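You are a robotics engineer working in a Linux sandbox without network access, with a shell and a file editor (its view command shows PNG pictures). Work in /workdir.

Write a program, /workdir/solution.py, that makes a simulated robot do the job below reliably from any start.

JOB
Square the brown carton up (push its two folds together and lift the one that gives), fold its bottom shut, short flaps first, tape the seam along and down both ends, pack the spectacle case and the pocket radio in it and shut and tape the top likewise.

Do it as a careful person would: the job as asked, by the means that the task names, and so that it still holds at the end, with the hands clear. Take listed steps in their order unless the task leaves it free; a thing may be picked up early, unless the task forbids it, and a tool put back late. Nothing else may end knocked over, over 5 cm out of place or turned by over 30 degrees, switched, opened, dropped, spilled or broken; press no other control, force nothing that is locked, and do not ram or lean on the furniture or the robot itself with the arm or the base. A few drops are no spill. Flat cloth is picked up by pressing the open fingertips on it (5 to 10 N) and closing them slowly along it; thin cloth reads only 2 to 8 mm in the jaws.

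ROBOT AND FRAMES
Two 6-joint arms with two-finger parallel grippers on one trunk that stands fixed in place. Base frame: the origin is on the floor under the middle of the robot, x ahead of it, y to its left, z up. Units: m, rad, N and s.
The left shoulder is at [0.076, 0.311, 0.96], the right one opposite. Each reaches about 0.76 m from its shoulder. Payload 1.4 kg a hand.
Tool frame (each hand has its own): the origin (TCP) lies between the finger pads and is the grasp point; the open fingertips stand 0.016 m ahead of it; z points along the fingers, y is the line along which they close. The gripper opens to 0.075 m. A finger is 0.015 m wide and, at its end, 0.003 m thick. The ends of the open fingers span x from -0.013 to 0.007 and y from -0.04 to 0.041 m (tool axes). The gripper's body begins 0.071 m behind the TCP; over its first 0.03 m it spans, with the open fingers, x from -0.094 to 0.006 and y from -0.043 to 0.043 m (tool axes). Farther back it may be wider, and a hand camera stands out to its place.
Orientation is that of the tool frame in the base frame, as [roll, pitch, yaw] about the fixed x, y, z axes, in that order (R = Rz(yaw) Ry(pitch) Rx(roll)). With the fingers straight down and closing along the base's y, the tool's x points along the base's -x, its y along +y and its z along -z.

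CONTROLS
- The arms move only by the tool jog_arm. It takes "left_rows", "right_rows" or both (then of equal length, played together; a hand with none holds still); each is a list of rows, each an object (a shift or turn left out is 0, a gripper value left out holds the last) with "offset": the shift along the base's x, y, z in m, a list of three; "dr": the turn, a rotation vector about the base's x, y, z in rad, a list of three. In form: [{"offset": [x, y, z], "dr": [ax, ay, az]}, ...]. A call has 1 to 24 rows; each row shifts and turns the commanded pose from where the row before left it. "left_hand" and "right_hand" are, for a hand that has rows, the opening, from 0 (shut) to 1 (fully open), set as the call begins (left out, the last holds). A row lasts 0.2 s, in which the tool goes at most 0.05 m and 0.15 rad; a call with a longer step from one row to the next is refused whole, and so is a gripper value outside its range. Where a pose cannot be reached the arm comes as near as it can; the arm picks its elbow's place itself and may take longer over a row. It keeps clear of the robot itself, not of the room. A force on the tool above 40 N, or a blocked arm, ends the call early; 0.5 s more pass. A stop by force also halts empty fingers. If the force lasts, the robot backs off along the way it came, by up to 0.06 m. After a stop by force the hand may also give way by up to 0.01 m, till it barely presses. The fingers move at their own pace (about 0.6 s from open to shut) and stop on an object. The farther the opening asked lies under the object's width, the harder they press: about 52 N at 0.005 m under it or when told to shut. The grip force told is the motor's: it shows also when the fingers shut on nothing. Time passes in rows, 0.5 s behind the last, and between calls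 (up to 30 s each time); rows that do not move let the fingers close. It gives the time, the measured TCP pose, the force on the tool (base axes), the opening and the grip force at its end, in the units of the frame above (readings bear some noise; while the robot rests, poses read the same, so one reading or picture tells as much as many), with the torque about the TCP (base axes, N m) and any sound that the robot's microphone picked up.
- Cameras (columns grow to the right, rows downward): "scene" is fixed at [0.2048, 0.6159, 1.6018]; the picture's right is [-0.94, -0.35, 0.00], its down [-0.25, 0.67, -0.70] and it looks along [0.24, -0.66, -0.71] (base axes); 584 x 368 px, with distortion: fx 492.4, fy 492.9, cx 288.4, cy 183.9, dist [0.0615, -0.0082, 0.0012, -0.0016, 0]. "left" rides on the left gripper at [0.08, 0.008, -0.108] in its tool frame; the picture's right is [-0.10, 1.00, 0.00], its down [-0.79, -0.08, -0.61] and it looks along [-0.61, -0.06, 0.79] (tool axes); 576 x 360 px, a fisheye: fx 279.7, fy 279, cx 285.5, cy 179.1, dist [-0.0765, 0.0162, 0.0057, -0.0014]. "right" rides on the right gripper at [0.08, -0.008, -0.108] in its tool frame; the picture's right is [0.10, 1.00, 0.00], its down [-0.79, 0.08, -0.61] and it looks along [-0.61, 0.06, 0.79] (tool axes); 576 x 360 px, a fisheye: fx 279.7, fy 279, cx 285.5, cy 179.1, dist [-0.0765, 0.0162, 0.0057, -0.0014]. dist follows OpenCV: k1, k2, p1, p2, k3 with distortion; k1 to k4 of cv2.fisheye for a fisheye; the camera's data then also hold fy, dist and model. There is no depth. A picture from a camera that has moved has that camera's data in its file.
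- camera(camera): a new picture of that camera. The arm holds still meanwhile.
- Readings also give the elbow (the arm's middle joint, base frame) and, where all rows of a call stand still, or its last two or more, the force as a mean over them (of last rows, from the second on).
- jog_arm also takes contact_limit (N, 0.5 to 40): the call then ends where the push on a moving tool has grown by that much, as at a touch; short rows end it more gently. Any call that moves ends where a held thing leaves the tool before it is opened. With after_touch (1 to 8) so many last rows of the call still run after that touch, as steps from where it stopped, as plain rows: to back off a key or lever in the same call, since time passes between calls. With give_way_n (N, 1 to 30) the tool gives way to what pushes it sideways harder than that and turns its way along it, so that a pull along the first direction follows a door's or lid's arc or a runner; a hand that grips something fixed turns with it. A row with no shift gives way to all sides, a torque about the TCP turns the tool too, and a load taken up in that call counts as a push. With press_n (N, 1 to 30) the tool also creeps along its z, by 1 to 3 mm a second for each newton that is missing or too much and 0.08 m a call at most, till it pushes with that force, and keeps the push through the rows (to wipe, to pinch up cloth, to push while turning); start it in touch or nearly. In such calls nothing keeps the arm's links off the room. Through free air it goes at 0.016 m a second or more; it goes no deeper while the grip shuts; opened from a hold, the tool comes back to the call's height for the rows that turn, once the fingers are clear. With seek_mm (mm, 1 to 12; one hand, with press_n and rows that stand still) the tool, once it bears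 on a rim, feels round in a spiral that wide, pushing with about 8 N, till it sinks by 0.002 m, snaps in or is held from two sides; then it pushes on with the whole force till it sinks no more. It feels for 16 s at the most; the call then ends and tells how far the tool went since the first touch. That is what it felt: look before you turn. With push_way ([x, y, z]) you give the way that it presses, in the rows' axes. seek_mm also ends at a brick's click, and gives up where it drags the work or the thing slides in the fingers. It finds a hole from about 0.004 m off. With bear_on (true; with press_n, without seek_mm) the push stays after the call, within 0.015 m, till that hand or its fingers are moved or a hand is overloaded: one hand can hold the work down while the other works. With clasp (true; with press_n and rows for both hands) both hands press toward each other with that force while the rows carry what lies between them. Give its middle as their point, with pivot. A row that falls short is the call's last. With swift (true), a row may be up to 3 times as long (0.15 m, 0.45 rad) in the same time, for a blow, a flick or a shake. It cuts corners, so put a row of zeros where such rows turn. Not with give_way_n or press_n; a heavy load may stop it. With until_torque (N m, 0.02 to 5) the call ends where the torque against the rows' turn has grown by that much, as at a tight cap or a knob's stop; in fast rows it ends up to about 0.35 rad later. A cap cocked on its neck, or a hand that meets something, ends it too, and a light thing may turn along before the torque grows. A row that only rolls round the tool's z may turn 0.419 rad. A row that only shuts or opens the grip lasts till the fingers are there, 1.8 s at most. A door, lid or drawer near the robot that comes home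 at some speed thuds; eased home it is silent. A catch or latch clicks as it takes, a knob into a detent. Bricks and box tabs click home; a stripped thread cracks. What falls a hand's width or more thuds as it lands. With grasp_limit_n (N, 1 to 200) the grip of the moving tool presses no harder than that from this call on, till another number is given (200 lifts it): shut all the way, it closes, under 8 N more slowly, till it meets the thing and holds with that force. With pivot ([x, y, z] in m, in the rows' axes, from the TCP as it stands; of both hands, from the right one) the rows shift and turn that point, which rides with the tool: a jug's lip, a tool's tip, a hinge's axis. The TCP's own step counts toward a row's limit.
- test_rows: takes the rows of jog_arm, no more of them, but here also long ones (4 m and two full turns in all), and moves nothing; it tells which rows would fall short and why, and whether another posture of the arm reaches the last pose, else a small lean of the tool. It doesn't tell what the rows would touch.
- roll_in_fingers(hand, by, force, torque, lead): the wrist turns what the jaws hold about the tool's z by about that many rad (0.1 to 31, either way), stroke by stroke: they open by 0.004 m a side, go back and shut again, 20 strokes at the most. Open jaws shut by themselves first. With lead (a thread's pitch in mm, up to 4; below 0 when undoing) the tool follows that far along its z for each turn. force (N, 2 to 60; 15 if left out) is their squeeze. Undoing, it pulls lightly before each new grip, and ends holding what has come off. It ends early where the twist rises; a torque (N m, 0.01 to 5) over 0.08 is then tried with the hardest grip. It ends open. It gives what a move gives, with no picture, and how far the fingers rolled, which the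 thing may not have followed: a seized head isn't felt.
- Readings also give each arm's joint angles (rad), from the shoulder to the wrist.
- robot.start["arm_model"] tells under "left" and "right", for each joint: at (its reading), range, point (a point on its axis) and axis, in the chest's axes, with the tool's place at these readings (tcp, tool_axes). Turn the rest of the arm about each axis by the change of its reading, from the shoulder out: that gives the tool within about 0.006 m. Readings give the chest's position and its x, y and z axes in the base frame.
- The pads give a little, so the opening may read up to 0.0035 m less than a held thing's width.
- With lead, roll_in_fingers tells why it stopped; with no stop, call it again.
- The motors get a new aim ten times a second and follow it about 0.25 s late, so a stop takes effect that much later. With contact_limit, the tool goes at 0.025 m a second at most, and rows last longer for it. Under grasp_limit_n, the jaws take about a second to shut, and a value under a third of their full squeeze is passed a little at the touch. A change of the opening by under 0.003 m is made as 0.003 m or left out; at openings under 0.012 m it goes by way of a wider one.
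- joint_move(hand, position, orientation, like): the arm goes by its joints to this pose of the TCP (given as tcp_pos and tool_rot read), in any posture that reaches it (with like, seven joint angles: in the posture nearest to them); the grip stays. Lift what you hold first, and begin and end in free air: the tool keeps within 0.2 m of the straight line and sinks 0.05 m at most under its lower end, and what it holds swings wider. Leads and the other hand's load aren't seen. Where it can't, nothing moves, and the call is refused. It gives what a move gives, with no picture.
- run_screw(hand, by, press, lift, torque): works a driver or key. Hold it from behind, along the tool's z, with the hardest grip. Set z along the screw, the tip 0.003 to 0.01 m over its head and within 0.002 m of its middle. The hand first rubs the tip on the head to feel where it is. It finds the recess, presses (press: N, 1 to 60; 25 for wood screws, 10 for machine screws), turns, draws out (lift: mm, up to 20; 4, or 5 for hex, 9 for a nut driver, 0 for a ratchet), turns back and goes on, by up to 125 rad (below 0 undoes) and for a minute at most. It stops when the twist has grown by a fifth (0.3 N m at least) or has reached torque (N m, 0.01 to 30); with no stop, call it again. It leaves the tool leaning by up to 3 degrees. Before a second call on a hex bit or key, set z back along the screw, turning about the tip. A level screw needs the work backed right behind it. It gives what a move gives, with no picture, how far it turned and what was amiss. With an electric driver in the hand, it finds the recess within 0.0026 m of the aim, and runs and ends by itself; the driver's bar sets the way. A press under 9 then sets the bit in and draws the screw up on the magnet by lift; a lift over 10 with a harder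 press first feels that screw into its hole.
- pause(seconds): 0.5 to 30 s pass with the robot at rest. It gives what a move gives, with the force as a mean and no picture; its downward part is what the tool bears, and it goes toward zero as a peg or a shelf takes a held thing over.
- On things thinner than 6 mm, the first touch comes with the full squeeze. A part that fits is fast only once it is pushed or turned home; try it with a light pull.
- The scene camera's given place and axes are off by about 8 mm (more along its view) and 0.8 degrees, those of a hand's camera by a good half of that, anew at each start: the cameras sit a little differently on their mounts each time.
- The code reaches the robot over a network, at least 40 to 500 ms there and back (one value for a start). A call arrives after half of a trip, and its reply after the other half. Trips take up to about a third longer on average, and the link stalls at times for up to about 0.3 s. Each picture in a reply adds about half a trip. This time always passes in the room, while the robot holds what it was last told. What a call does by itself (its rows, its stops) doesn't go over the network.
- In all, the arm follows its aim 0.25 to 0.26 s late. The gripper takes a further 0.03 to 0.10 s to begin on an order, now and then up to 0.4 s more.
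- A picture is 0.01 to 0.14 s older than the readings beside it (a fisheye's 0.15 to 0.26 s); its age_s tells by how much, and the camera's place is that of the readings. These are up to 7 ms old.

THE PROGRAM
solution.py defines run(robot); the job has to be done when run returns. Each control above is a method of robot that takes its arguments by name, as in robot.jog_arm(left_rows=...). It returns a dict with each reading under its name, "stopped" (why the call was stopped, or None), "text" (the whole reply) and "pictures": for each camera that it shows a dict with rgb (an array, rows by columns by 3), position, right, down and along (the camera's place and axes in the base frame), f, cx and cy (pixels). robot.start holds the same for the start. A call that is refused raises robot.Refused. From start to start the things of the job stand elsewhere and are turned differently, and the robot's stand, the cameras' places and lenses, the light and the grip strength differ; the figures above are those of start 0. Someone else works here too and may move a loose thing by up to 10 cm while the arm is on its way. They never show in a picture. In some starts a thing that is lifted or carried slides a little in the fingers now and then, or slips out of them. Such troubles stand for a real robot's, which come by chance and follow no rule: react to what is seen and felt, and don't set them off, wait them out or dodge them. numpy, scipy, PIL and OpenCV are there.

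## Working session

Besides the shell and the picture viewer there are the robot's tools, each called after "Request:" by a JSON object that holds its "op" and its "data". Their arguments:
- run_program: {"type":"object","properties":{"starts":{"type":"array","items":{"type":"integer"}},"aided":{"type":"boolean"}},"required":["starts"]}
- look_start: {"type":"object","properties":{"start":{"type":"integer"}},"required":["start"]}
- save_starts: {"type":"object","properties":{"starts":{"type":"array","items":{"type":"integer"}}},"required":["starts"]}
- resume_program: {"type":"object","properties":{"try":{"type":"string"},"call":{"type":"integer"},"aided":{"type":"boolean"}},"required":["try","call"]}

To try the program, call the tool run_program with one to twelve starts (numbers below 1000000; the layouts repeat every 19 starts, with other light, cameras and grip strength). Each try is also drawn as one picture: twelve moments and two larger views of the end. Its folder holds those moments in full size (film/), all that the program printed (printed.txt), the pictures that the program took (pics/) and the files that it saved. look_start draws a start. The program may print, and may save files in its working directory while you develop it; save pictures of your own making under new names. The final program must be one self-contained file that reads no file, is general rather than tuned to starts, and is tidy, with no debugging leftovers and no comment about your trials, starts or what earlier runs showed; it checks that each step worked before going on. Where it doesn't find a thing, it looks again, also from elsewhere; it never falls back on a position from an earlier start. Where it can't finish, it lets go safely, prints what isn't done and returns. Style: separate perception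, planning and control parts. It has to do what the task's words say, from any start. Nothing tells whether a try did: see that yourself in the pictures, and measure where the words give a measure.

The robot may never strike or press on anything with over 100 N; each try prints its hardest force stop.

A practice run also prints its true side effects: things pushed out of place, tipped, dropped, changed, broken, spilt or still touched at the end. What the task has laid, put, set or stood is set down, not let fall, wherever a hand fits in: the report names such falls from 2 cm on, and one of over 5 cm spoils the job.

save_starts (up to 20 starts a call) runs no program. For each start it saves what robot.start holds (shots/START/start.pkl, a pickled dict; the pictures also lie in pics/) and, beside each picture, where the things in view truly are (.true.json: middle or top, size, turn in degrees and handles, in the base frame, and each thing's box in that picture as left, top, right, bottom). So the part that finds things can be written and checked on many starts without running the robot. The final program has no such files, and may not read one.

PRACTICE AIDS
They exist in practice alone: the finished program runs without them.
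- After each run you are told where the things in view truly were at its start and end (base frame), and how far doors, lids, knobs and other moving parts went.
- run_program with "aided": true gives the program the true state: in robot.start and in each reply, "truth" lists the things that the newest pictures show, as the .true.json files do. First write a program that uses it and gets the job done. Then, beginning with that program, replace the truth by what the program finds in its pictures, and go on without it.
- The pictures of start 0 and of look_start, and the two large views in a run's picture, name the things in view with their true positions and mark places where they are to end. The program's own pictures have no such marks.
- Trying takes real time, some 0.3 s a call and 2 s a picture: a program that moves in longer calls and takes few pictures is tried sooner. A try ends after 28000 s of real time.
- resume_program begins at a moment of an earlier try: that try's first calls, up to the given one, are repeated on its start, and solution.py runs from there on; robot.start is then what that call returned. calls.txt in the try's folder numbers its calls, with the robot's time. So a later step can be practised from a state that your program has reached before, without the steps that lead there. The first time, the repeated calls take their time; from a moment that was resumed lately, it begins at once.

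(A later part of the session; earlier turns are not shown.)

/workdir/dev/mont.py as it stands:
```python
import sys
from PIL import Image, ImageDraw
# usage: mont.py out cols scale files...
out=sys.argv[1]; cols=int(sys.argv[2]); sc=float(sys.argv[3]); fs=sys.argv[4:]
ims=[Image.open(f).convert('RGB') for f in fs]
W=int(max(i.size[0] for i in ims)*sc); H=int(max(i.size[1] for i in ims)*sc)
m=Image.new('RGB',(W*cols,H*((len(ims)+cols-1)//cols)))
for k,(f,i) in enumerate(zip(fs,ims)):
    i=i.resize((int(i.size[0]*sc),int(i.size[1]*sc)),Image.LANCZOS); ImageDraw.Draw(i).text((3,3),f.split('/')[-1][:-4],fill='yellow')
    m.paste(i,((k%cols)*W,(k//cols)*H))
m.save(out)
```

```bash
cd /workdir; cat dev/src/7_skills*
```

```text
# ======================================================================================================================
# Skills
# ======================================================================================================================
class Worker:
    """The single things that the robot can do at this table. Each looks before it touches and checks what came of it."""

    def __init__(self, robot):
        self.world, self.arms = World(), Arms(robot, Calibration())
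        self.eyes = Eyes(self.arms, self.world)
        self.holding = {}

    # ---------------------------------------------------------------------------------------------- going and looking
    def go(self, aims, gap=None, boxes=None):
        """Takes the hands to their aims, first the one whose aim is freer of the other arm."""
        def freedom(hand):
            spheres = ARMS[hand].spheres(ARMS[hand].solve(*aims[hand].pose())[0], self.arms.shape(hand))
            return room(spheres, [], self.arms.spheres(OTHER[hand]))[spheres[:, 2] > TABLE + 0.06].min()

        for hand in sorted(aims, key=freedom, reverse=True):
            self.arms.travel(hand, aims[hand], boxes or self.world.obstacles(), gap)

    def survey(self):
        unseen = [span((0.2, -0.9, 0.7), (1.2, 0.6, 0.81)), span((0.57, -0.9, 0.7), (1.2, 0.6, 1.01))]
        views = []
        for eyes, targets in ((((0.27, 0.15, 1.15), (0.27, -0.42, 1.15)), (0.03, -0.4)),
                              (((0.33, 0.0, 1.1), (0.35, -0.6, 1.1)), (0.12, -0.55)),
                              (((0.35, 0.33, 1.1), (0.3, -0.22, 1.12)), (0.22, -0.22))):
            for hand, eye, y in zip(HANDS, eyes, targets):
                aim = viewpoint(hand, np.array([0.5, y, TABLE]), np.array(eye), unseen, self.arms.spheres(OTHER[hand]))
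                self.go({hand: aim}, OPEN, unseen)
            views += self.eyes.shoot() if views else self.eyes.first_views()
            if self.eyes.survey(views):
                return
        raise Trouble('not all things of the job were found')

    def lookout(self, hand, thing, offset, boxes=()):
        """An aim from which the hand's camera sees a thing; the offset is ahead, outward and up from it."""
        eye = thing.centre + np.multiply(offset, [1, -SIDES[hand], 1])
        return viewpoint(hand, thing.centre, eye, [*self.world.obstacles(), *thing.hull(), *boxes],
                         self.arms.spheres(OTHER[hand]))

    def stand_by(self, hand, carton):
        """Takes an idle hand to where it sees the carton and leaves room round it and above it."""
        kept_free = Box(carton.place + TABLE * UP, yawed(carton.yaw), np.array([0.17, 0.17, 0.42]))
        self.go({hand: self.lookout(hand, carton, (-0.13, 0.32, 0.22), [kept_free])})

    def inspect(self, name):
        """Finds a thing anew, with the free hands' cameras taken to one pair of good viewpoints after another."""
        thing = self.world.things[name]
        free = [hand for hand in HANDS if hand not in self.holding and not self.arms.load[hand]]
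        for offset in ((-0.17, 0.2, 0.24), (-0.05, 0.24, 0.2), (-0.2, 0.13, 0.32)):
            for hand in free:
                if abs(thing.y - ARMS[hand].base[1]) < 0.65:
                    self.go({hand: self.lookout(hand, thing, offset)})
            if self.eyes.locate(name, self.eyes.shoot()):
                return
        raise Trouble(f'the {name} is not to be seen as it should be')

    def check(self, name):
        """Finds a thing anew, from where the cameras are if that will do. Gives it."""
        if not self.eyes.locate(name, self.eyes.shoot()):
            self.inspect(name)
        return self.world.things[name]

    def approach(self, name, plan, gap):
        """Takes the hands to the first aims of a plan for a thing, anew if the thing proves to be elsewhere.

        The plan gives those aims and the rest of itself; this gives that rest.
        """
        confirmed = None
        for _ in range(5):
            thing = self.world.things[name]
            aims, rest = plan(thing)
            self.go(aims, gap)
            if self.holding or self.eyes.locate(name, self.eyes.shoot()) or thing is confirmed:
                if thing.apart(self.world.things[name]) < 0.02:
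                    return rest
            else:
                self.inspect(name)
                confirmed = self.world.things[name]
        raise Trouble(f'the {name} does not stay where it is')

    # ---------------------------------------------------------------------------------------------------- squaring up
    def drag(self, target):
        """Slides the flat carton to a place under two fingertips."""
        def spot(hand, carton):
            return carton.place + SIDES[hand] * 0.12 * carton.along + (TABLE + 3 * CARD) * UP

        def plan(carton):
            boxes = self.world.surroundings()
            axes = {hand: attitude(hand, [spot(hand, carton) + 0.05 * UP, spot(hand, carton), spot(hand, target)],
                                   [0, 0, 1], [boxes] * 3, tilt=30)[0] for hand in HANDS}
            return {hand: Aim(spot(hand, carton) + 0.05 * UP, axes[hand](0)) for hand in HANDS}, axes

        def aims_at(share, up=0.0, force=6.0):
            return {hand: Aim(spot(hand, carton.toward(target, share)) + up * UP, axes[hand](share), -force * UP)
                    for hand in HANDS}

        axes = self.approach(Carton.name, plan, 0.0)
        carton = self.world.carton
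        self.arms.reach(aims_at(0, 0.015, 0), within=0.005)
        self.arms.sweep(aims_at, [0, 0], 0.012)
        shares = [*np.linspace(0, 1, 2 + int(carton.apart(target) / 0.03)), 1]
        for first, last in zip(shares, shares[1:]):
            self.arms.track(aims_at, np.linspace(first, last, 4)[1:], feel=UP)
        self.arms.sweep(lambda up: aims_at(1, up, 0), [0, 0.05])
        self.world.put(carton.toward(target, 1))

    def prise(self, push):
        """Pushes the flat carton's folds together till the right one lifts, and lets it sink back as far as it will."""
        def plan(carton):
            squaring = Squaring(carton)
            return {'left': squaring.backing(0, 0.018, 0.04), 'right': squaring.prising(0, 0.018, 0.04)}, None

        def beside(off, force=0.0):
            return {'left': squaring.backing(0, off, 0, force * along - 3 * UP),
                    'right': squaring.prising(0, off, 0, -force * along - 3 * UP)}

        def pushing(corner):
            force = np.interp(corner, [12, 25, 45], [push, 11, 6])
            way = unit(squaring.left_fold + 0.08 * along - squaring.right_fold(corner))
            return {'left': squaring.backing(corner, force=force * along - 3 * UP),
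                    'right': squaring.prising(corner, force=force * way)}

        def easing(corner):
            return {'left': squaring.backing(30, force=2 * along - 3 * UP),
                    'right': squaring.prising(corner, 0.004 + 0.02 * (45 - corner) / 30)}

        self.approach(Carton.name, plan, 0.0)
        squaring, along = Squaring(self.world.carton), self.world.carton.along
        self.arms.reach({hand: aim.moved(0.012 * UP) for hand, aim in beside(0.018).items()})
        self.arms.sweep(beside, [0.018], 0.012)
        self.arms.sweep(lambda force: beside(0, force), [6], 0.008)
        self.arms.sweep(pushing, [2], 0.01)
        self.arms.sweep(pushing, np.linspace(2, 14, 8))
        self.arms.sweep(pushing, np.linspace(16, 45, 14))
        self.arms.sweep(easing, np.linspace(42, 14, 8))
        self.arms.send({'left': [squaring.backing(20, 0.012, 0.002), squaring.backing(20, 0.018, 0.04)],
                        'right': [squaring.prising(14, 0.035), squaring.prising(14, 0.035, 0.04)]})
        self.world.put(squaring.raised(11))

    def erect(self, seconds):
        """Raises the walls past square and holds them there, so that they spring back to square."""
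        def plan(carton):
            squaring = Squaring(carton)
            return {'left': squaring.backing(carton.corner, 0.018, 0.04),
                    'right': squaring.ramping(carton.corner, 0.03, 0.01)}, None

        def raising(corner):
            push = np.interp(corner, [12, 45, 90, 110, 125], [8, 4, 3, 1, 0])
            down = np.interp(corner, [12, 30, 70, 90, 125], [0, 1, 3, 4, 5])
            return {'left': squaring.backing(corner, force=(push + 1) * along - 3 * UP),
                    'right': squaring.ramping(corner, force=-push * along - down * UP)}

        self.approach(Carton.name, plan, 0.0)
        corner, along, squaring = self.world.carton.corner, self.world.carton.along, Squaring(self.world.carton)
        self.arms.reach({'left': squaring.backing(corner, 0.012, 0.012), 'right': squaring.ramping(corner, 0.02)})
        self.arms.send({'left': [squaring.backing(corner, 0.012, 0, -3 * UP)]}, 0.012)
        self.arms.sweep(raising, [corner], 0.01)
        self.arms.sweep(raising, np.linspace(corner, 106, 2 + int((106 - corner) / 4)))
        self.arms.send({'left': [squaring.backing(90, 0.012, 0.002), squaring.backing(90, 0.035, 0.035)]})
        self.world.put(squaring.raised(106))
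        self.go({'left': self.lookout('left', squaring.raised(135), (-0.15, 0.26, 0.24))},
                boxes=self.world.surroundings() + self.world.carton.parts())
        self.arms.send({'right': [raising(corner)['right'] for corner in np.linspace(108, 140, 11)]})
        self.arms.wait(seconds)
        self.arms.send({'right': [squaring.ramping(corner, force=-UP) for corner in np.linspace(135, 110, 6)]
                        + [squaring.ramping(110 - back, 0.0007 * back, 0.0007 * back) for back in range(4, 41, 5)]})
        self.world.put(squaring.raised(90))

    def upend(self, target):
        """Stands the lying carton up at a place, with its near mouth on top."""
        def plan(carton):
            upending = Upending(carton, target).choose_pinch(self.world.surroundings())
            return {'left': upending.astride(0.06)}, upending.pinch

        self.stand_by('right', min(self.world.carton, target, key=lambda carton: carton.y))
        arms, pinch = self.arms, self.approach(Carton.name, plan, Upending.GAP)
        upending = Upending(self.world.carton, target, pinch)
        arms.reach({'left': upending.astride(0.04)}, within=0.005)
        arms.send({'left': [upending.astride(0), upending.aim(0).moved(0.008 * UP, 0.4 * UP)]}, 0.012)
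        arms.grip('left', 0.0, 7, grasp_limit_n=30)
        note('upend', 0, arms.gap('left'))
        for first in np.arange(0.04, 1, 0.12):
            errors = arms.track(lambda share: {'left': upending.aim(share, force=0.7 * (share < 0.95) * UP)},
                                np.linspace(first, first + 0.12, 5)[1:])
            note('upend', first + 0.12, arms.gap('left'), errors)
        arms.grip('left', 0.03, grasp_limit_n=200)
        arms.send({'left': [upending.aim(1, back) for back in (0.01, 0.06)]})
        self.world.put(target)

    # ------------------------------------------------------------------------------ moving the carton between two tips
    def clasp(self, way, stops, force, spin=ZERO):
        """Takes the carton between two fingertips on its end walls and moves them along a way.

        For a carton and a share of the move, `way` gives the point between the tips, their yaw and the carton's boxes.
        """
        def spot(hand, carton, share, half):
            middle, yaw, _ = way(carton, share)
            return middle + SIDES[hand] * half * heading(yaw)

        def plan(carton):
            shares, offs = (0, 0, 0.25, 0.5, 0.75, 1, 1), (0.035, 0.005, 0.005, 0.005, 0.005, 0.005, 0.035)
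            scenes = [way(carton, share)[2] + self.world.surroundings() for share in shares]
            points = {hand: [spot(hand, carton, share, END + off) for share, off in zip(shares, offs)] for hand in HANDS}
            axes = {hand: attitude(hand, points[hand], shares, scenes, spin=spin)[0] for hand in HANDS}
            return {hand: Aim(points[hand][0], axes[hand](0)) for hand in HANDS}, axes

        def aims_at(share, off=0.0):
            along = heading(way(carton, share)[1])
            return {hand: Aim(spot(hand, carton, share, half + off), axes[hand](share), -side * force * along * (off == 0),
                              tip_toward(axes[hand](share), -side * along)) for hand, side in SIDES.items()}

        axes = self.approach(Carton.name, plan, 0.0)
        carton, half, reached = self.world.carton, END, 0
        self.arms.reach(aims_at(0, 0.02), within=0.01)
        self.arms.reach(aims_at(0, 0.007), within=0.004)
        for share in [0, 0, *stops]:
            errors = self.arms.sweep(aims_at, np.linspace(reached, share, 4)[1:])
            along, reached = heading(way(carton, share)[1]), share
            wider = (errors['right'] - errors['left']) @ along / 2
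            half += wider
            note('clasp', share, half, errors['left'], errors['right'])
            if abs(half - END) > 0.012:
                raise Trouble('the carton is not between the fingertips')
            for hand, side in SIDES.items():
                self.arms.learn(hand, side * wider * along)
        self.arms.sweep(lambda off: aims_at(1, off), [1e-4, 0.015, 0.035])

    def shift(self, target):
        """Slides the standing carton to another place."""
        def way(carton, share):
            there = carton.toward(target, share)
            return there.centre - (0.0 if carton.shut else 0.015) * UP, there.yaw, there.hull()

        stops = np.linspace(0, 1, 2 + int(self.world.carton.apart(target) / 0.025))
        self.clasp(way, [*stops[1:], 1], 7.0 if self.world.carton.shut else 5.0)
        self.world.put(self.world.carton.toward(target, 1))

    def tip_over(self):
        """Turns the standing carton away from the robot till it lies on a long wall.

        The hands turn with it, and keep its lower edge just off the table even if it trails them.
        """
        def way(carton, share):
            tilt = 90 * share
            axes = carton.axes @ about(0, -np.radians(tilt))
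            rise = max(SIDE * sin(t) + carton.depth * cos(t) for t in (tilt, tilt * share ** 0.6)) + 0.008 * sin(2 * tilt)
            middle = carton.place + 0.04 * share * carton.across + (TABLE + rise) * UP
            return middle - 0.025 * axes[:, 1], carton.yaw, [Box(middle, axes, np.array([END, SIDE, carton.depth]))]

        self.clasp(way, [0.06, *np.linspace(0, 1, 9)[1:], 1], 12.0, -np.pi / 2 * self.world.carton.along)
        carton = self.world.carton
        self.world.put(Carton(*(carton.place + 0.04 * carton.across)[:2], carton.yaw, shut=True))

    # -------------------------------------------------------------------------------------------------------- folding
    def fold(self, *choices):
        """Of several choices of strokes for the hands, makes the easiest; the fingertips stay on the flaps."""
        def plan(carton):
            others = {OTHER[hand]: self.arms.spheres(hand) for hand in self.holding}
            strokes, axes = easiest_strokes(carton, choices, self.world.surroundings(), others)
            return {hand: Aim(strokes[hand].touch(carton, 0, 0.025)[0], axes[hand](0)) for hand in strokes}, (strokes, axes)

        def aim(hand, bend, off=0.0):
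            point, normal = strokes[hand].touch(carton, bend, off)
            turn = axes[hand](bend / full_bend(carton, {hand: strokes[hand]}))
            return Aim(point, turn, strokes[hand].force(carton, bend) * (off == 0), tip_toward(turn, -normal))

        strokes, axes = self.approach(Carton.name, plan, 0.0)
        carton = self.world.carton
        full = full_bend(carton, strokes)
        self.arms.reach({hand: aim(hand, 0, 0.012) for hand in strokes}, within=0.004)
        bends = [0, *np.linspace(0, full, 2 + int(full / 11)), full + 2]
        for first, last in zip(bends, bends[1:]):
            errors = self.arms.sweep(lambda bend: {hand: aim(hand, bend) for hand in strokes}, np.linspace(first, last, 4)[1:])
            for hand, stroke in strokes.items():
                self.arms.learn(hand, errors[hand] * UP * stroke.holds(carton, last))
                reached = min(last, full_bend(carton, {hand: stroke}))
                back = [aim(hand, bend, 0.001).moved(0.012 * UP) for bend in np.linspace(reached, reached / 3, 10)]
                self.holding[hand] = back + [back[-1].moved((carton.centre[2] + 0.142 - back[-1].point[2]) * UP)]
            lag = max(errors[hand] @ stroke.touch(carton, last)[1] for hand, stroke in strokes.items())
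            note('fold', last, lag * 1000, *errors.values(), *(self.arms.reading[hand + '_force'] for hand in strokes))
            if lag > 0.015:
                raise Trouble('a flap does not fold')
        self.world.put(carton.folded({stroke.wall: stroke.angle for stroke in strokes.values()}))

    def crease(self, wall):
        """Bends a long flap in so far that it stays over the short flaps' edges."""
        def plan(carton):
            creasing = Creasing(carton, wall).choose_slant(self.world.surroundings(), self.arms.spheres('right'))
            return {'left': creasing.aim(carton.flaps[wall], 0.06)}, creasing.slant

        arms, slant = self.arms, self.approach(Carton.name, plan, Creasing.GAP)
        creasing, start = Creasing(self.world.carton, wall, slant), self.world.carton.flaps[wall]
        arms.reach({'left': creasing.aim(start, 0.045)}, within=0.004)
        arms.reach({'left': creasing.aim(start)}, 0.012, 0.004)
        arms.grip('left', 0.0, 7, grasp_limit_n=40)
        note('crease', 0, arms.gap('left'))
        angles = np.linspace(start, Creasing.DEEPEST, 7)
        for first, last in zip(angles, [*angles[1:], angles[-1]]):
            errors = arms.track(lambda angle: {'left': creasing.aim(angle, force=-3 * cos(angle) * UP)},
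                                np.linspace(first, last, 4)[1:])
            lag = np.degrees(norm(turn_between(arms.pose('left')[1], creasing.aim(last).axes)))
            note('crease', last, arms.gap('left'), errors, lag, arms.reading['left_force'])
        arms.wait(4)
        note('peek', 'creased')
        arms.sweep(lambda angle: {'left': creasing.aim(angle)}, np.linspace(Creasing.DEEPEST, Creasing.RESTING, 6))
        arms.grip('left', 0.02, grasp_limit_n=200)
        arms.send({'left': [creasing.aim(Creasing.RESTING, back) for back in (0.01, 0.06)]})
        self.world.put(self.world.carton.folded({wall: Creasing.RESTING}))

    def let_go(self, *hands):
        """Takes the hands off what they hold, back the way they came."""
        self.arms.send({hand: self.holding.pop(hand) for hand in hands})

    # ------------------------------------------------------------------------------------------- taking and laying down
    def take(self, hand, grasp, squeeze):
        """Grips a thing and lifts it a little."""
        kind = grasp.kind
        self.approach(kind.name, lambda thing: ({hand: grasp.on(thing, 0.08)}, None), min(kind.width + 0.035, OPEN))
        thing = self.world.things[kind.name]
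        self.arms.reach({hand: grasp.on(thing, 0.04)})
        self.arms.reach({hand: grasp.on(thing)}, 0.012, 0.004)
        self.arms.grip(hand, 0.0, 8, grasp_limit_n=squeeze)
        note('gap', self.arms.gap(hand))
        if abs(self.arms.gap(hand) - kind.width) > 0.006:
            raise Trouble(f'the {kind.name} is not in the fingers as it should be')
        self.arms.load[hand] = grasp
        del self.world.things[kind.name]
        self.arms.track(lambda up: {hand: grasp.on(thing, up)}, [0, 0.015, 0.03], 0.01)
        return thing

    def lay(self, hand, thing):
        """Lowers the thing in the hand on to its place from a little above that, and opens the fingers."""
        grasp = self.arms.load[hand]
        self.arms.reach({hand: grasp.on(thing, 0.015)}, 0.012, 0.004)
        self.arms.send({hand: [grasp.on(thing), grasp.on(thing, 0, -thing.WEIGHT * UP)]}, 0.005)
        self.arms.load[hand] = None
        self.arms.send({hand: [grasp.on(thing, -0.002)]}, 0.005)
        self.arms.grip(hand, thing.width + (0.03 if isinstance(thing, Gun) else 0.01))
        self.world.put(thing)
        self.arms.send({hand: [grasp.on(thing, 0.01), grasp.on(thing, 0.08)]}, 0.015)

    def move_gun(self, target):
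        """Carries the tape gun to another place, low over the table."""
        gun = self.take('right', CARRYING, 200)
        self.arms.track(lambda share: {'right': CARRYING.on(gun.toward(target, share), 0.03)}, np.linspace(0, 1, 9))
        self.lay('right', target)

    def pack(self, name):
        self.stand_by('right', self.world.carton)
        packing = packing_for(self.world.things[name], self.world)
        grasp = packing.grasp
        item = self.take('left', grasp, 25)
        self.arms.send({'left': [grasp.on(item, 0.08)]})
        self.approach(Carton.name, lambda carton: ({'left': grasp.on(packing.way(carton)[0])}, None), None)
        over, within, there = packing.way(self.world.carton)
        for aim in (grasp.on(over), grasp.on(within), grasp.on(there, 0.055)):
            self.arms.reach({'left': aim}, within=0.004)
        self.lay('left', there)
        self.arms.send({'left': [grasp.on(within), grasp.on(over)]})
        del self.world.things[name]

    # --------------------------------------------------------------------------------------------------------- taping
    def tape(self):
        """Draws tape from the gun in the right hand up the carton's right end, along its seam and down its left end."""
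        def roll(*stations, feel=ZERO, step=0.01):
            """Rolls through the stations; along `feel` the following ones are moved to where the carton proves to be."""
            nonlocal felt
            error = arms.track(lambda station: {'right': seam.rolling(*station).moved(felt, seam.rolling(*station).force)},
                               stations * (2 if len(stations) == 1 else 1), step, feel)['right']
            felt = felt + feel * np.clip(error @ feel, -0.008, 0.008)
            note('roll', stations[-1], error @ seam.carton.axes, felt @ seam.carton.axes, arms.sounds)

        arms, felt, wall, over, low = self.arms, ZERO, Seam.WALL, Seam.OVER, Seam.LOW
        self.go({'right': Seam(self.world.carton).rolling(0.19, 0.0, 80)})
        self.approach(Carton.name, lambda carton: ({'left': Seam(carton).pressing(0.075)}, None), 0.05)
        seam, along = Seam(self.world.carton), self.world.carton.along
        arms.reach({'left': seam.pressing(0.055)})
        for up, force in ((0.04, 1), (0.025, 5), (0.007, 8)):
            arms.send({'left': [seam.pressing(up, -force * UP)] * 2}, 0.01)
        error = arms.send({'left': [seam.pressing(0.003, 1.5 * along - 11 * UP)]})['left']
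        self.holding['left'] = [seam.pressing(0, -4 * UP), seam.pressing(0.02), seam.pressing(0.03).moved(-0.04 * along)]
        self.world.put(seam.carton.folded(dict.fromkeys(range(4), 90)))
        note('pressing', error @ seam.carton.axes)

        arms.sounds = ''
        for station in ((0.17, -0.02, 80), (0.155, low, 80), (0.145, low, 80), (0.135, low, 80)):
            roll(station, step=0.02)
        for force in (2, 3.5, 4.5):
            roll((wall, low, 80, -force), feel=along, step=0.007)
        for up in (-0.035, -0.022, -0.01):
            roll((wall, up, 80, -4.5, 1), feel=along)
        roll((wall, -0.005, 80, -2, 1), (wall, 0.004, 78, -1, 1), (0.119, over, 76, -1, 0), (0.105, over, 74, -1, -2),
             (0.1, over, 74, -1, -4), feel=UP)
        for place in (0.085, 0.07):
            roll((place, over, 72, -1, -6), feel=UP)

        steadying = Seam(self.world.carton).steadying(self.world.surroundings())
        self.let_go('left')
        self.go({'left': steadying.moved(0.06 * seam.carton.across + 0.02 * UP)}, 0.0)
        for place, dip in ((0.05, 62), (0.03, 52), (0.005, 45), (-0.02, 40), (-0.045, 37), (-0.07, 35)):
            roll((place, over, dip, -1, -7), feel=UP)
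        arms.reach({'left': steadying.moved(0.02 * UP)}, within=0.01)
        arms.send({'left': [steadying.moved(ZERO, -force * UP) for force in (2, 10)]}, 0.01)
        self.holding['left'] = [steadying, steadying.moved(0.03 * UP)]
        for place, dip in ((-0.09, 33), (-0.105, 31)):
            roll((place, over, dip, -1, -5), feel=UP)
        roll((-0.11, over, 30, -1, -2), (-0.12, 0.011, 30, -1, -1), (-0.128, 0.002, 29, 0, -1), (-0.127, -0.008, 28, 1, -1))
        for up, force in ((-0.01, 3), (-0.02, 4.5), (-0.033, 4.5), (low, 4.5)):
            roll((-wall, up, 28, force, -1), feel=along)
        for dip in (36, 44, 52, 56):
            roll((-wall, low, dip, 3.5, -1), feel=along)
        roll((-wall, low, 56), (-0.15, -0.04, 56), (-0.16, 0.0, 56), (-0.16, 0.05, 56))
        self.let_go('left')
```

```bash
cd /workdir; cat dev/src/8_job* dev/hook.py dev/note.py dev/go.sh dev/build.sh
```

```text
# ======================================================================================================================
# The job
# ======================================================================================================================
class Job(Worker):
    """The steps of the job, made of the skills."""

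    def square_up(self):
        for _ in range(4):
            target = squaring_place(self.world)
            if target.apart(self.world.carton) < 0.01:
                break
            self.drag(target)
            self.check(Carton.name)
        self.prise(20)
        self.check(Carton.name)
        self.erect(4)
        self.check(Carton.name)

    def stand_up(self):
        self.upend(folding_place(replace(self.world.carton, lying=False), self.world))
        self.check(Carton.name)

    def stand_open(self):
        self.upend(packing_place(replace(self.world.carton, lying=False), self.world))
        self.check(Carton.name)

    def fold_long_flaps(self):
        self.work = taping_place(self.world.carton, self.world)
        self.shift(self.work)
        self.fold({'left': Stroke(FAR, -0.018, 90), 'right': Stroke(NEAR, 0.018, 90)})
        self.arms.wait(4)
        note('peek', 'held')
        self.let_go(*HANDS)
        self.world.put(self.world.carton.folded({NEAR: 50, FAR: 50}))

    def fold_bottom(self):
        self.fold(*({'left': Stroke(LEFT, side, 154), 'right': Stroke(RIGHT, side, 154)} for side in (-0.04, 0)))
        self.arms.wait(8)
        note('peek', 'held')
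        self.let_go(*HANDS)
        self.world.put(self.world.carton.folded({LEFT: 90, RIGHT: 90}))
        self.fold_long_flaps()

    def fold_top(self):
        self.shift(folding_place(self.world.carton, self.world))
        self.fold(*({'left': Stroke(LEFT, side, 157), 'right': Stroke(RIGHT, -0.033, 106, 6)} for side in (-0.04, 0)))
        self.arms.wait(8)
        note('peek', 'held')
        self.let_go('left')
        self.world.put(self.world.carton.folded({LEFT: 92}))
        self.crease(FAR)
        self.let_go('right')
        self.world.put(self.world.carton.folded({RIGHT: 90}))
        self.crease(NEAR)
        note('peek', 'both')
        self.fold_long_flaps()

    def park_gun(self):
        self.gun_home = self.check(Gun.name)
        self.move_gun(parking_place(self.gun_home, self.work, self.world))

    def seal(self):
        gun = self.take('right', TAPING, 200)
        self.arms.send({'right': [TAPING.on(gun, 0.1)]})
        self.tape()
        self.go({'right': TAPING.on(gun, 0.1)})
        self.lay('right', gun)
        self.check(Carton.name)

    def turn_over(self):
        self.shift(tipping_place(self.world.carton, self.world))
        self.tip_over()
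        self.check(Carton.name)

    def steps(self):
        return [('finding the things', self.survey), ('squaring the carton up', self.square_up),
                ('standing it bottom up', self.stand_up), ('folding the bottom shut', self.fold_bottom),
                ('laying the tape gun ready', self.park_gun), ('taping the bottom', self.seal),
                ('turning the carton over', self.turn_over), ('standing it on its bottom', self.stand_open),
                ('packing the spectacle case', lambda: self.pack(Case.name)),
                ('packing the pocket radio', lambda: self.pack(Radio.name)), ('folding the top shut', self.fold_top),
                ('taping the top', self.seal), ('putting the tape gun back', lambda: self.move_gun(self.gun_home))]


def run(robot):
    job = Job(robot)
    for name, step in job.steps():
        note('STEP', name)
        step()


# ---- dev hook: truth log, saved state
import pickle, base64, zlib, traceback, sys, time, dataclasses, os
CALL = [0]; TRUTH = {}; SHOTS = []; LOG = []; STOP = None; RESUME = None; JOB = [None]
def freeze(v):
    if isinstance(v, type): return ('@t', v.__name__)
    if dataclasses.is_dataclass(v): return ('@d', type(v).__name__, {f.name: freeze(getattr(v, f.name)) for f in dataclasses.fields(v)})
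    if isinstance(v, (World, Calibration)): return ('@o', type(v).__name__, freeze(vars(v)))
    if isinstance(v, Stroke): return ('@s', tuple(v))
    if isinstance(v, dict): return {k: freeze(x) for k, x in v.items()}
    if isinstance(v, (list, tuple)): return type(v)(freeze(x) for x in v)
    return v.copy() if isinstance(v, np.ndarray) else v
def thaw(v):
    if isinstance(v, tuple) and v and isinstance(v[0], str):
        if v[0] == '@t': return globals()[v[1]]
        if v[0] == '@s': return Stroke(*v[1])
        if v[0] == '@d':
            K = globals()[v[1]]; return K(**{k: thaw(x) for k, x in v[2].items() if k in {f.name for f in dataclasses.fields(K)}})
        if v[0] == '@o':
            o = globals()[v[1]](); vars(o).update(thaw(v[2])); return o
    if isinstance(v, dict): return {k: thaw(x) for k, x in v.items()}
    if isinstance(v, (list, tuple)): return type(v)(thaw(x) for x in v)
    return v
def true_carton(T):
    W = {n.split()[2]: t for n, t in T.items() if n.endswith('wall')}; C = {k: np.array(t['centre']) for k, t in W.items()}
    f = T.get('brown carton'); o = {}
    if f: C['front'] = np.array(f['centre']); o['yaw'] = f['yaw']; o['tilt'] = f['tilt']
    for k in ('left', 'right', 'back'):
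        if k in W: o['corner'] = W[k]['now'] if k != 'back' else 180 - W[k]['now']; break
    for a, b in (('front', 'back'), ('left', 'right')):
        if a in C and b in C: o['c'] = (C[a] + C[b]) / 2
    if 'c' not in o and f and f['tilt'] < 3 and 'corner' in o: o['c'] = C['front'] + 0.075 * cos(o['corner']) * heading(f['yaw'])
    if 'left' in C and 'right' in C: o['yaw'] = bearing(C['right'] - C['left']); o['roll'] = np.degrees(np.arcsin(unit(C['right'] - C['left'])[2]))
    o['flaps'] = ' '.join(m[0] + ':' + '/'.join('%.0f' % T[n]['now'] if n in T else '-' for n in ('brown carton %s %s flap' % (w, m) for w in ('left', 'right', 'front', 'back'))) for m in ('bottom', 'top'))
    return o
def true_other(T, name):
    n = {'tape gun': 'red tape gun'}.get(name, name)
    if n not in T: return None
    t = T[n]; c = np.array(t['centre'])
    if name == 'tape gun': c = c + yawed(t['yaw']) @ [-0.075, -0.018, 0]
    return dict(c=c, yaw=t['yaw'] + 90 * (name == 'spectacle case'), tilt=t['tilt'])
def versus(thing, T):
    o = true_carton(T) if thing.name == 'carton' else true_other(T, thing.name)
    if not o or not T: return ''
    s = 'ERR'
    if 'c' in o: s += ' %.0f %.0f' % tuple(1000 * (thing.place - o['c'])[:2]) + ' z%.3f' % o['c'][2]
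    if 'yaw' in o: s += ' y%.1f' % wrap(thing.yaw - o['yaw'], 180)
    if 'tilt' in o: s += ' t%d' % o['tilt']
    if 'corner' in o: s += ' c=%.0f' % o['corner']
    return s + ' ' + o.get('flaps', '')
_call, _view, _locate, _shoot, _survey = Arms.call, Eyes.view, Eyes.locate, Eyes.shoot, Eyes.survey
def call_(self, control, **a):
    CALL[0] += 1; r = _call(self, control, **a)
    if control == 'camera': TRUTH.update({t['name']: t for t in r.get('truth', [])})
    if r.get('stopped') or any('out of reach' in k for k in r): print('  #%d STOP' % CALL[0], str(r.get('stopped'))[:150], [k[-110:] for k in r if 'out of reach' in k])
    if r.get('heard'): print('  #%d heard' % CALL[0], str(r['heard'])[:60])
    return r
def view_(self, name, picture, reading):
    v = _view(self, name, picture, reading)
    v.raw = dict(name=name, call=CALL[0] if reading is not self.arms.robot.start else 0, lens={k: x for k, x in picture.items() if k != 'rgb'}, tint=v.tint,
                 reading={k: x for k, x in reading.items() if k not in ('pictures', 'text', 'truth', 'arm_model')}, shapes={h: self.arms.shape(h) for h in HANDS})
    return v
def shoot_(self, *a, **k):
    TRUTH.clear(); return _shoot(self, *a, **k)
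def dump():
    pickle.dump(LOG, open('looks.pkl', 'wb'))
def locate_(self, name, views, *a, **k):
    LOG.append(dict(name=name, call=CALL[0], views=[v.raw for v in views], world=freeze(self.world), cal=freeze(self.calibration), truth=dict(TRUTH), args=freeze((a, k)),
                    by=[sys._getframe(i).f_code.co_name for i in (1, 2, 3)])); dump()
    SEEN.clear(); ok = _locate(self, name, views, *a, **k)
    if 'look' not in QUIET or not ok: print('  #%d look' % CALL[0], 'ok' if ok else 'NO', *SEEN, _fmt(self.world.things[name]), versus(self.world.things[name], TRUTH))
    return ok
def survey_(self, views):
    ok = _survey(self, views); print('  #%d survey' % CALL[0], ok, *[n[:4] + ' ' + versus(t, TRUTH).split(' b:')[0] for n, t in self.world.things.items() if n not in ('tray', 'leaflet')]); return ok
Arms.call, Eyes.view, Eyes.locate, Eyes.shoot, Eyes.survey = call_, view_, locate_, shoot_, survey_
SEEN = []; _note = note
def note(tag, *a):
    if tag == 'locate': SEEN.append('%.2f/%.1f' % (a[1], 1000 * a[2]))
    elif tag in QUIET: print(tag, *map(_fmt, a), file=DETAIL, flush=True)
    else: _note(tag, *a)
    if tag == 'STEP':
        j = JOB[0]; print('#%d t=%.0f' % (CALL[0], j.arms.reading['time']), a[0], file=DETAIL)
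        pickle.dump(dict(call=CALL[0], step=a[0], job=freeze({k: v for k, v in vars(j).items() if k not in ('arms', 'eyes')}), tints=j.eyes.tints,
                         arms=freeze({k: v for k, v in vars(j.arms).items() if k not in ('robot', 'reading')})), open('state_%d.pkl' % CALL[0], 'wb'))
        print('#%d %s' % (CALL[0], a[0]))
        if STOP and a[0].startswith(STOP): raise KeyboardInterrupt
QUIET |= {'upend', 'clasp', 'crease', 'fold', 'roll', 'attitude', 'survey', 'STEP', 'steadying', 'packing for'}
DETAIL = open('detail.txt', 'w') if 'OFFLINE' not in globals() else open(os.devnull, 'w')
_init, _steps, _run = Job.__init__, Job.steps, run
def init_(self, robot):
    _init(self, robot); JOB[0] = self
    if RESUME:
        S = pickle.loads(zlib.decompress(base64.b64decode(RESUME))); CALL[0] = S['call']
        vars(self).update(thaw(S['job'])); vars(self.arms).update(thaw(S['arms'])); self.eyes = Eyes(self.arms, self.world); self.eyes.tints = S['tints']; self.first = S['step']
def steps_(self):
    L = _steps(self); first = vars(self).pop('first', None)
    return L[[s[0] for s in L].index(first):] if first else L
Job.__init__, Job.steps = init_, steps_
def run(robot):
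    t = time.process_time()
    try: _run(robot)
    except KeyboardInterrupt: pass
    except Exception as e: print('#%d FAIL' % CALL[0], repr(e), [f.name + ':%d' % f.lineno for f in traceback.extract_tb(e.__traceback__)[2:]])
    print('end #%d t=%.0f cpu=%.0f' % (CALL[0], JOB[0].arms.reading['time'], time.process_time() - t))


QUIET = set()
def _fmt(v):
    if isinstance(v, Carton): return 'C(%.3f %.3f %.1f %s c%.1f %s)' % (v.x, v.y, v.yaw, 'ly' if v.lying else 'up', v.corner, np.round(v.flaps).astype(int).tolist())
    if isinstance(v, Thing): return '%s(%.3f %.3f %.1f)' % (v.name[:4], v.x, v.y, v.yaw)
    if isinstance(v, dict): return ' '.join(_fmt(x) for x in v.values())
    if isinstance(v, np.ndarray) and v.shape == (3,) and abs(v).max() < 0.12: return str(np.round(1000 * v).astype(int).tolist()).replace(', ', ' ')
    if isinstance(v, (np.ndarray, list, tuple)): return '(' + ' '.join(_fmt(x) for x in v) + ')'
    if isinstance(v, (float, np.floating)): return '%.3g' % v
    return str(v)
def note(tag, *a):
    if tag not in QUIET: print(tag, *map(_fmt, a), flush=True)
#!/bin/bash
# go.sh [-s 'stop step'] [-r runs/NNN_startS/state_C.pkl] [extra hook files]: dev build
cd /workdir; : > /tmp/opt.py
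while getopts "s:r:" o; do case $o in
 s) echo "STOP = '$OPTARG'" >> /tmp/opt.py;;
 r) python -c "import base64,zlib;print('RESUME =',repr(base64.b64encode(zlib.compress(open('$OPTARG','rb').read()))))" >> /tmp/opt.py;;
esac; done; shift $((OPTIND-1))
cat dev/src/*.py dev/note.py dev/hook.py /tmp/opt.py "$@" > solution.py; python -m py_compile solution.py
#!/bin/bash
# build.sh [hook files]: dev build with notes; build.sh final: strips them
cd /workdir/dev
if [ "$1" = final ]; then cat src/*.py | grep -v '^ *note(' > ../solution.py; else cat src/*.py note.py "$@" > ../solution.py; fi
```

```bash
cd /workdir; ls runs | tail -8; ls runs/068_start0 runs/068_start0/film; ls runs/068_start0/pics | tail -12; tail -30 runs/068_start0/detail.txt; grep roll runs/059_start0/detail.txt | cut -c1-150
```

```text
061_start0
062_start0
063_start0
064_start0
065_start0
066_start0
067_start0
068_start0
runs/068_start0:
calls.txt
detail.txt
film
film.png
looks.pkl
pics
printed.txt
solution.py
state_432.pkl
state_559.pkl

runs/068_start0/film:
00_554s.png
01_568s.png
02_590s.png
03_651s.png
04_664s.png
05_683s.png
06_688s.png
07_698s.png
08_721s.png
09_751s.png
10_774s.png
11_804s.png
616_left.json
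616_left.png
617_right.json
617_right.png
618_scene.json
618_scene.png
629_left.json
629_left.png
630_right.json
630_right.png
631_scene.json
631_scene.png
clasp 0.5 0.111 [2 -1 1] [2 -1 0]
clasp 0.75 0.112 [-2 -1 1] [2 1 0]
clasp 1 0.112 [-1 -1 -1] [0 0 0]
clasp 1 0.112 [-1 -1 0] [0 0 0]
attitude left 1.31 (7.64 -8.26 0.968)
attitude right 1.32 (-2.65 0.474 0.505)
fold 0 -0.411 [-4 -2 -1] [1 -1 -1] (2.5 -0.3 0.3) (-1.5 -1.2 0.2)
fold 10.9 -0.0745 [-2 1 -5] [0 -2 -2] (6.3 -1.5 0.4) (-4.1 -1.9 1.9)
fold 21.7 0.447 [-2 1 -4] [-3 -3 -3] (2.6 0.4 3) (-1.2 -3.8 2.4)
fold 32.6 1.96 [-1 2 -1] [-5 -5 -2] (2.7 1.4 2.7) (-3.5 -3.8 3.7)
fold 43.4 2.46 [1 3 1] [-4 -3 0] (2 2.1 6) (-1.6 -4 4.5)
fold 54.3 4.42 [2 4 4] [5 7 4] (1 1.7 4.5) (-1.1 -2.7 5.9)
fold 65.1 4.7 [4 3 5] [5 6 4] (3.1 1.7 5.6) (-0.4 -0.6 5.6)
fold 67.1 3.57 [4 2 4] [4 4 1] (-0.5 3.2 5) (2.2 0.8 4.2)
STEP taping the top
#559 t=742 taping the top
roll (0.17 -0.02 80) [5 0 1] [0 0 0] 
roll (0.155 -0.045 80) [4 -1 2] [0 0 0] 
roll (0.145 -0.045 80) [0 2 2] [0 0 0] 
roll (0.135 -0.045 80) [0 0 0] [0 0 0] 
roll (0.125 -0.045 80 -2) [-2 1 1] [-2 0 0] 
roll (0.125 -0.045 80 -3.5) [-2 1 0] [-4 0 0] 
roll (0.125 -0.045 80 -4.5) [-2 0 0] [-6 0 0] 
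roll (0.125 -0.035 80 -4.5 1) [1 -2 0] [-5 0 0] 
roll (0.125 -0.022 80 -4.5 1) [0 -1 -1] [-5 0 0] 
roll (0.125 -0.01 80 -4.5 1) [0 -1 -1] [-6 0 0] 
roll (0.1 0.012 74 -1 -4) [16 0 3] [-6 0 3] 
roll (0.085 0.012 72 -1 -6) [26 -9 0] [-6 0 4] 
roll (0.07 0.012 72 -1 -6) [-30 9 5] [-6 0 9] 
steadying 0.865 (-0.0585 0.0897 -46.7 49.8 65.6)
roll (0.17 -0.02 80) [5 2 10] [0 0 0] 
roll (0.155 -0.045 80) [0 0 -6] [0 0 0] 
roll (0.145 -0.045 80) [3 0 3] [0 0 0] 
roll (0.135 -0.045 80) [0 0 0] [0 0 0] 
roll (0.125 -0.045 80 -2) [-3 1 0] [-3 0 0] 
roll (0.125 -0.045 80 -3.5) [-2 -1 1] [-5 0 0] rip
roll (0.125 -0.045 80 -4.5) [-2 -1 1] [-7 0 0] rip
roll (0.125 -0.035 80 -4.5 1) [0 2 -1] [-7 0 0] riprip
roll (0.125 -0.022 80 -4.5 1) [1 2 0] [-6 0 0] riprip
roll (0.125 -0.01 80 -4.5 1) [0 -1 3] [-7 0 0] ripriprip
roll (0.1 0.012 74 -1 -4) [-7 1 1] [-7 0 1] ripripriprip
roll (0.085 0.012 72 -1 -6) [-1 -1 -1] [-7 0 0] ripripriprip
roll (0.07 0.012 72 -1 -6) [3 0 0] [-7 0 0] ripripriprip
roll (0.05 0.012 62 -1 -7) [-4 0 0] [-7 0 0] ripripripriprip, rip
roll (0.03 0.012 52 -1 -7) [0 0 -1] [-7 0 0] ripripripriprip, riprip
roll (0.005 0.012 45 -1 -7) [-2 1 0] [-7 0 0] ripripripriprip, ripriprip
roll (-0.02 0.012 40 -1 -7) [-2 0 -1] [-7 0 -1] ripripripriprip, ripripriprip
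roll (-0.045 0.012 37 -1 -7) [-1 -1 -1] [-7 0 -2] ripripripriprip, ripripripriprip
roll (-0.07 0.012 35 -1 -7) [2 -1 0] [-7 0 -2] ripripripriprip, ripripripripriprip
roll (-0.09 0.012 33 -1 -5) [4 -1 1] [-7 0 -1] ripripripriprip, ripripripripripriprip
roll (-0.105 0.012 31 -1 -5) [0 0 0] [-7 0 -1] ripripripriprip, ripripripripripripriprip
roll (-0.127 -0.008 28 1 -1) [0 1 -3] [-7 0 -1] ripripripriprip, ripripripripripripriprip
roll (-0.125 -0.01 28 3 -1) [-1 0 -1] [-7 0 -1] ripripripriprip, ripripripripripripripriprip
roll (-0.125 -0.02 28 4.5 -1) [9 -9 5] [1 0 -1] ripripripriprip, ripripripripripripripriprip
roll (-0.125 -0.033 28 4.5 -1) [11 -5 4] [9 0 -1] ripripripriprip, ripripripripripripripripriprip
roll (-0.125 -0.045 28 4.5 -1) [4 4 -1] [12 0 -1] ripripripriprip, ripripripripripripripripripriprip
roll (-0.125 -0.045 36 3.5 -1) [1 3 -6] [13 0 -1] ripripripriprip, ripripripripripripripripripriprip
roll (-0.125 -0.045 44 3.5 -1) [1 -3 -2] [15 0 -1] ripripripriprip, ripripripripripripripripripriprip
roll (-0.125 -0.045 52 3.5 -1) [1 -1 0] [15 0 -1] ripripripriprip, ripripripripripripripripripripripsnap
roll (-0.125 -0.045 56 3.5 -1) [-1 0 1] [15 0 -1] ripripripriprip, ripripripripripripripripripripripsnap
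roll (-0.16 0.05 56) [5 3 7] [15 0 -1] ripripripriprip, ripripripripripripripripripripripsnap
```

```bash
cd /workdir; ls runs/059_start0/pics | tail -20; ls runs/068_start0/pics | tail -40; tail -30 runs/068_start0/calls.txt | cut -c1-200; cat runs/068_start0/printed.txt | tail -20
```

```text
222_scene.json
222_scene.png
240_left.json
240_left.png
241_right.json
241_right.png
242_scene.json
242_scene.png
254_left.json
254_left.png
255_right.json
255_right.png
256_scene.json
256_scene.png
311_left.json
311_left.png
312_right.json
312_right.png
313_scene.json
313_scene.png
568_left.json
568_left.png
569_right.json
569_right.png
573_scene.json
573_scene.png
574_left.json
574_left.png
575_right.json
575_right.png
579_left.json
579_left.png
580_right.json
580_right.png
581_scene.json
581_scene.png
595_left.json
595_left.png
596_right.json
596_right.png
597_scene.json
597_scene.png
609_scene.json
609_scene.png
610_left.json
610_left.png
611_right.json
611_right.png
616_left.json
616_left.png
617_right.json
617_right.png
618_scene.json
618_scene.png
629_left.json
629_left.png
630_right.json
630_right.png
631_scene.json
631_scene.png
570 759.4 s jog_arm
571 760.8 s jog_arm
572 766.4 s jog_arm
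573 768.0 s jog_arm
574 772.1 s jog_arm
575 773.2 s pause
576 773.3 s camera
577 773.4 s camera
578 773.6 s camera
579 775.0 s jog_arm
580 776.0 s jog_arm
581 777.0 s jog_arm
582 778.9 s jog_arm
583 780.7 s jog_arm
584 782.3 s jog_arm
585 783.1 s jog_arm
586 784.3 s jog_arm
587 785.6 s jog_arm
588 786.6 s jog_arm
589 787.6 s jog_arm
590 789.3 s jog_arm
591 790.7 s jog_arm
592 791.9 s jog_arm
593 793.1 s jog_arm
594 794.4 s jog_arm
595 795.5 s jog_arm
596 798.8 s jog_arm
597 800.4 s jog_arm
598 801.8 s jog_arm
599 803.8 s jog_arm
creasing 0.534 84
  #502 look ok 0.91/4.0 C(0.421 -0.121 -81.6 up c90.2 [93, 89, 1, 30]) ERR -6 -1 z0.782 y-0.4 t90 c=88 b:90/90/90/90 t:90/82/31/1
peek creased
  #516 creased (0.433 -0.122 0.783) yaw -81 roll 0 tilt 89 corner 90.1 b:90/90/90/90 t:90/88/27/60 [34 -34 74] (-0.0184 -0.0405 0.139) [0, 0, 0] [1, 0, -1]
peek both
  #522 both (0.427 -0.119 0.782) yaw -82 roll 0 tilt 90 corner 90.1 b:90/90/90/90 t:90/84/27/31 [-23 -59 100] (-0.0147 -0.0341 0.14) [2, 0, -1] [0, 0, 0]
taping place 0.949 (0.461 -0.137 -50.8)
  #528 look ok 0.88/4.0 C(0.421 -0.121 -82.2 up c90.2 [92, 89, 30, 25]) ERR -6 -2 z0.782 y-0.7 t90 c=90 b:90/90/-/- t:90/84/27/31
strokes ((3 -0.018 90 0) (2 0.018 90 0)) (1.31 1.32)
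  #544 look ok 0.91/4.0 C(0.460 -0.136 -49.7 up c90.2 [92, 89, 30, 25]) ERR -7 1 z0.782 y-0.2 t90 c=90 b:-/90/90/90 t:90/84/27/31
peek held
  #558 held (0.466 -0.138 0.782) yaw -49 roll 0 tilt 90 corner 90.1 b:-/90/90/90 t:90/90/82/90 [91 21 56] [-100 -20 56] [0, 2, 5] [2, 0, 5]
#559 taping the top
  #565 look ok 0.69/5.4 tape(0.422 -0.627 31.3) ERR -11 -12 z0.764 y-1.7 t0 
gap 0.0219
  #578 look ok 0.95/4.4 C(0.460 -0.138 -49.6 up c90.2 [92, 89, 50, 47]) ERR -6 -1 z0.782 y-0.4 t90 c=90 b:-/90/-/- t:90/87/47/51
pressing [-2 1 -2]
  #599 STOP None ['left hand out of reach, approached as far as the arm can']
#599 FAIL Halted('a pose was out of reach') ['seal:2051', 'tape:1969', 'let_go:1883', 'send:1460', 'follow:1444']
end #599 t=804 cpu=13
```

```bash
cd /workdir; python dev/mont.py /tmp/m.png 2 1.5 runs/059_start0/pics/255_right.png runs/068_start0/pics/630_right.png runs/059_start0/pics/254_left.png runs/068_start0/pics/629_left.png runs/059_start0/pics/256_scene.png runs/068_start0/pics/631_scene.png
```

```text
(no output)
```

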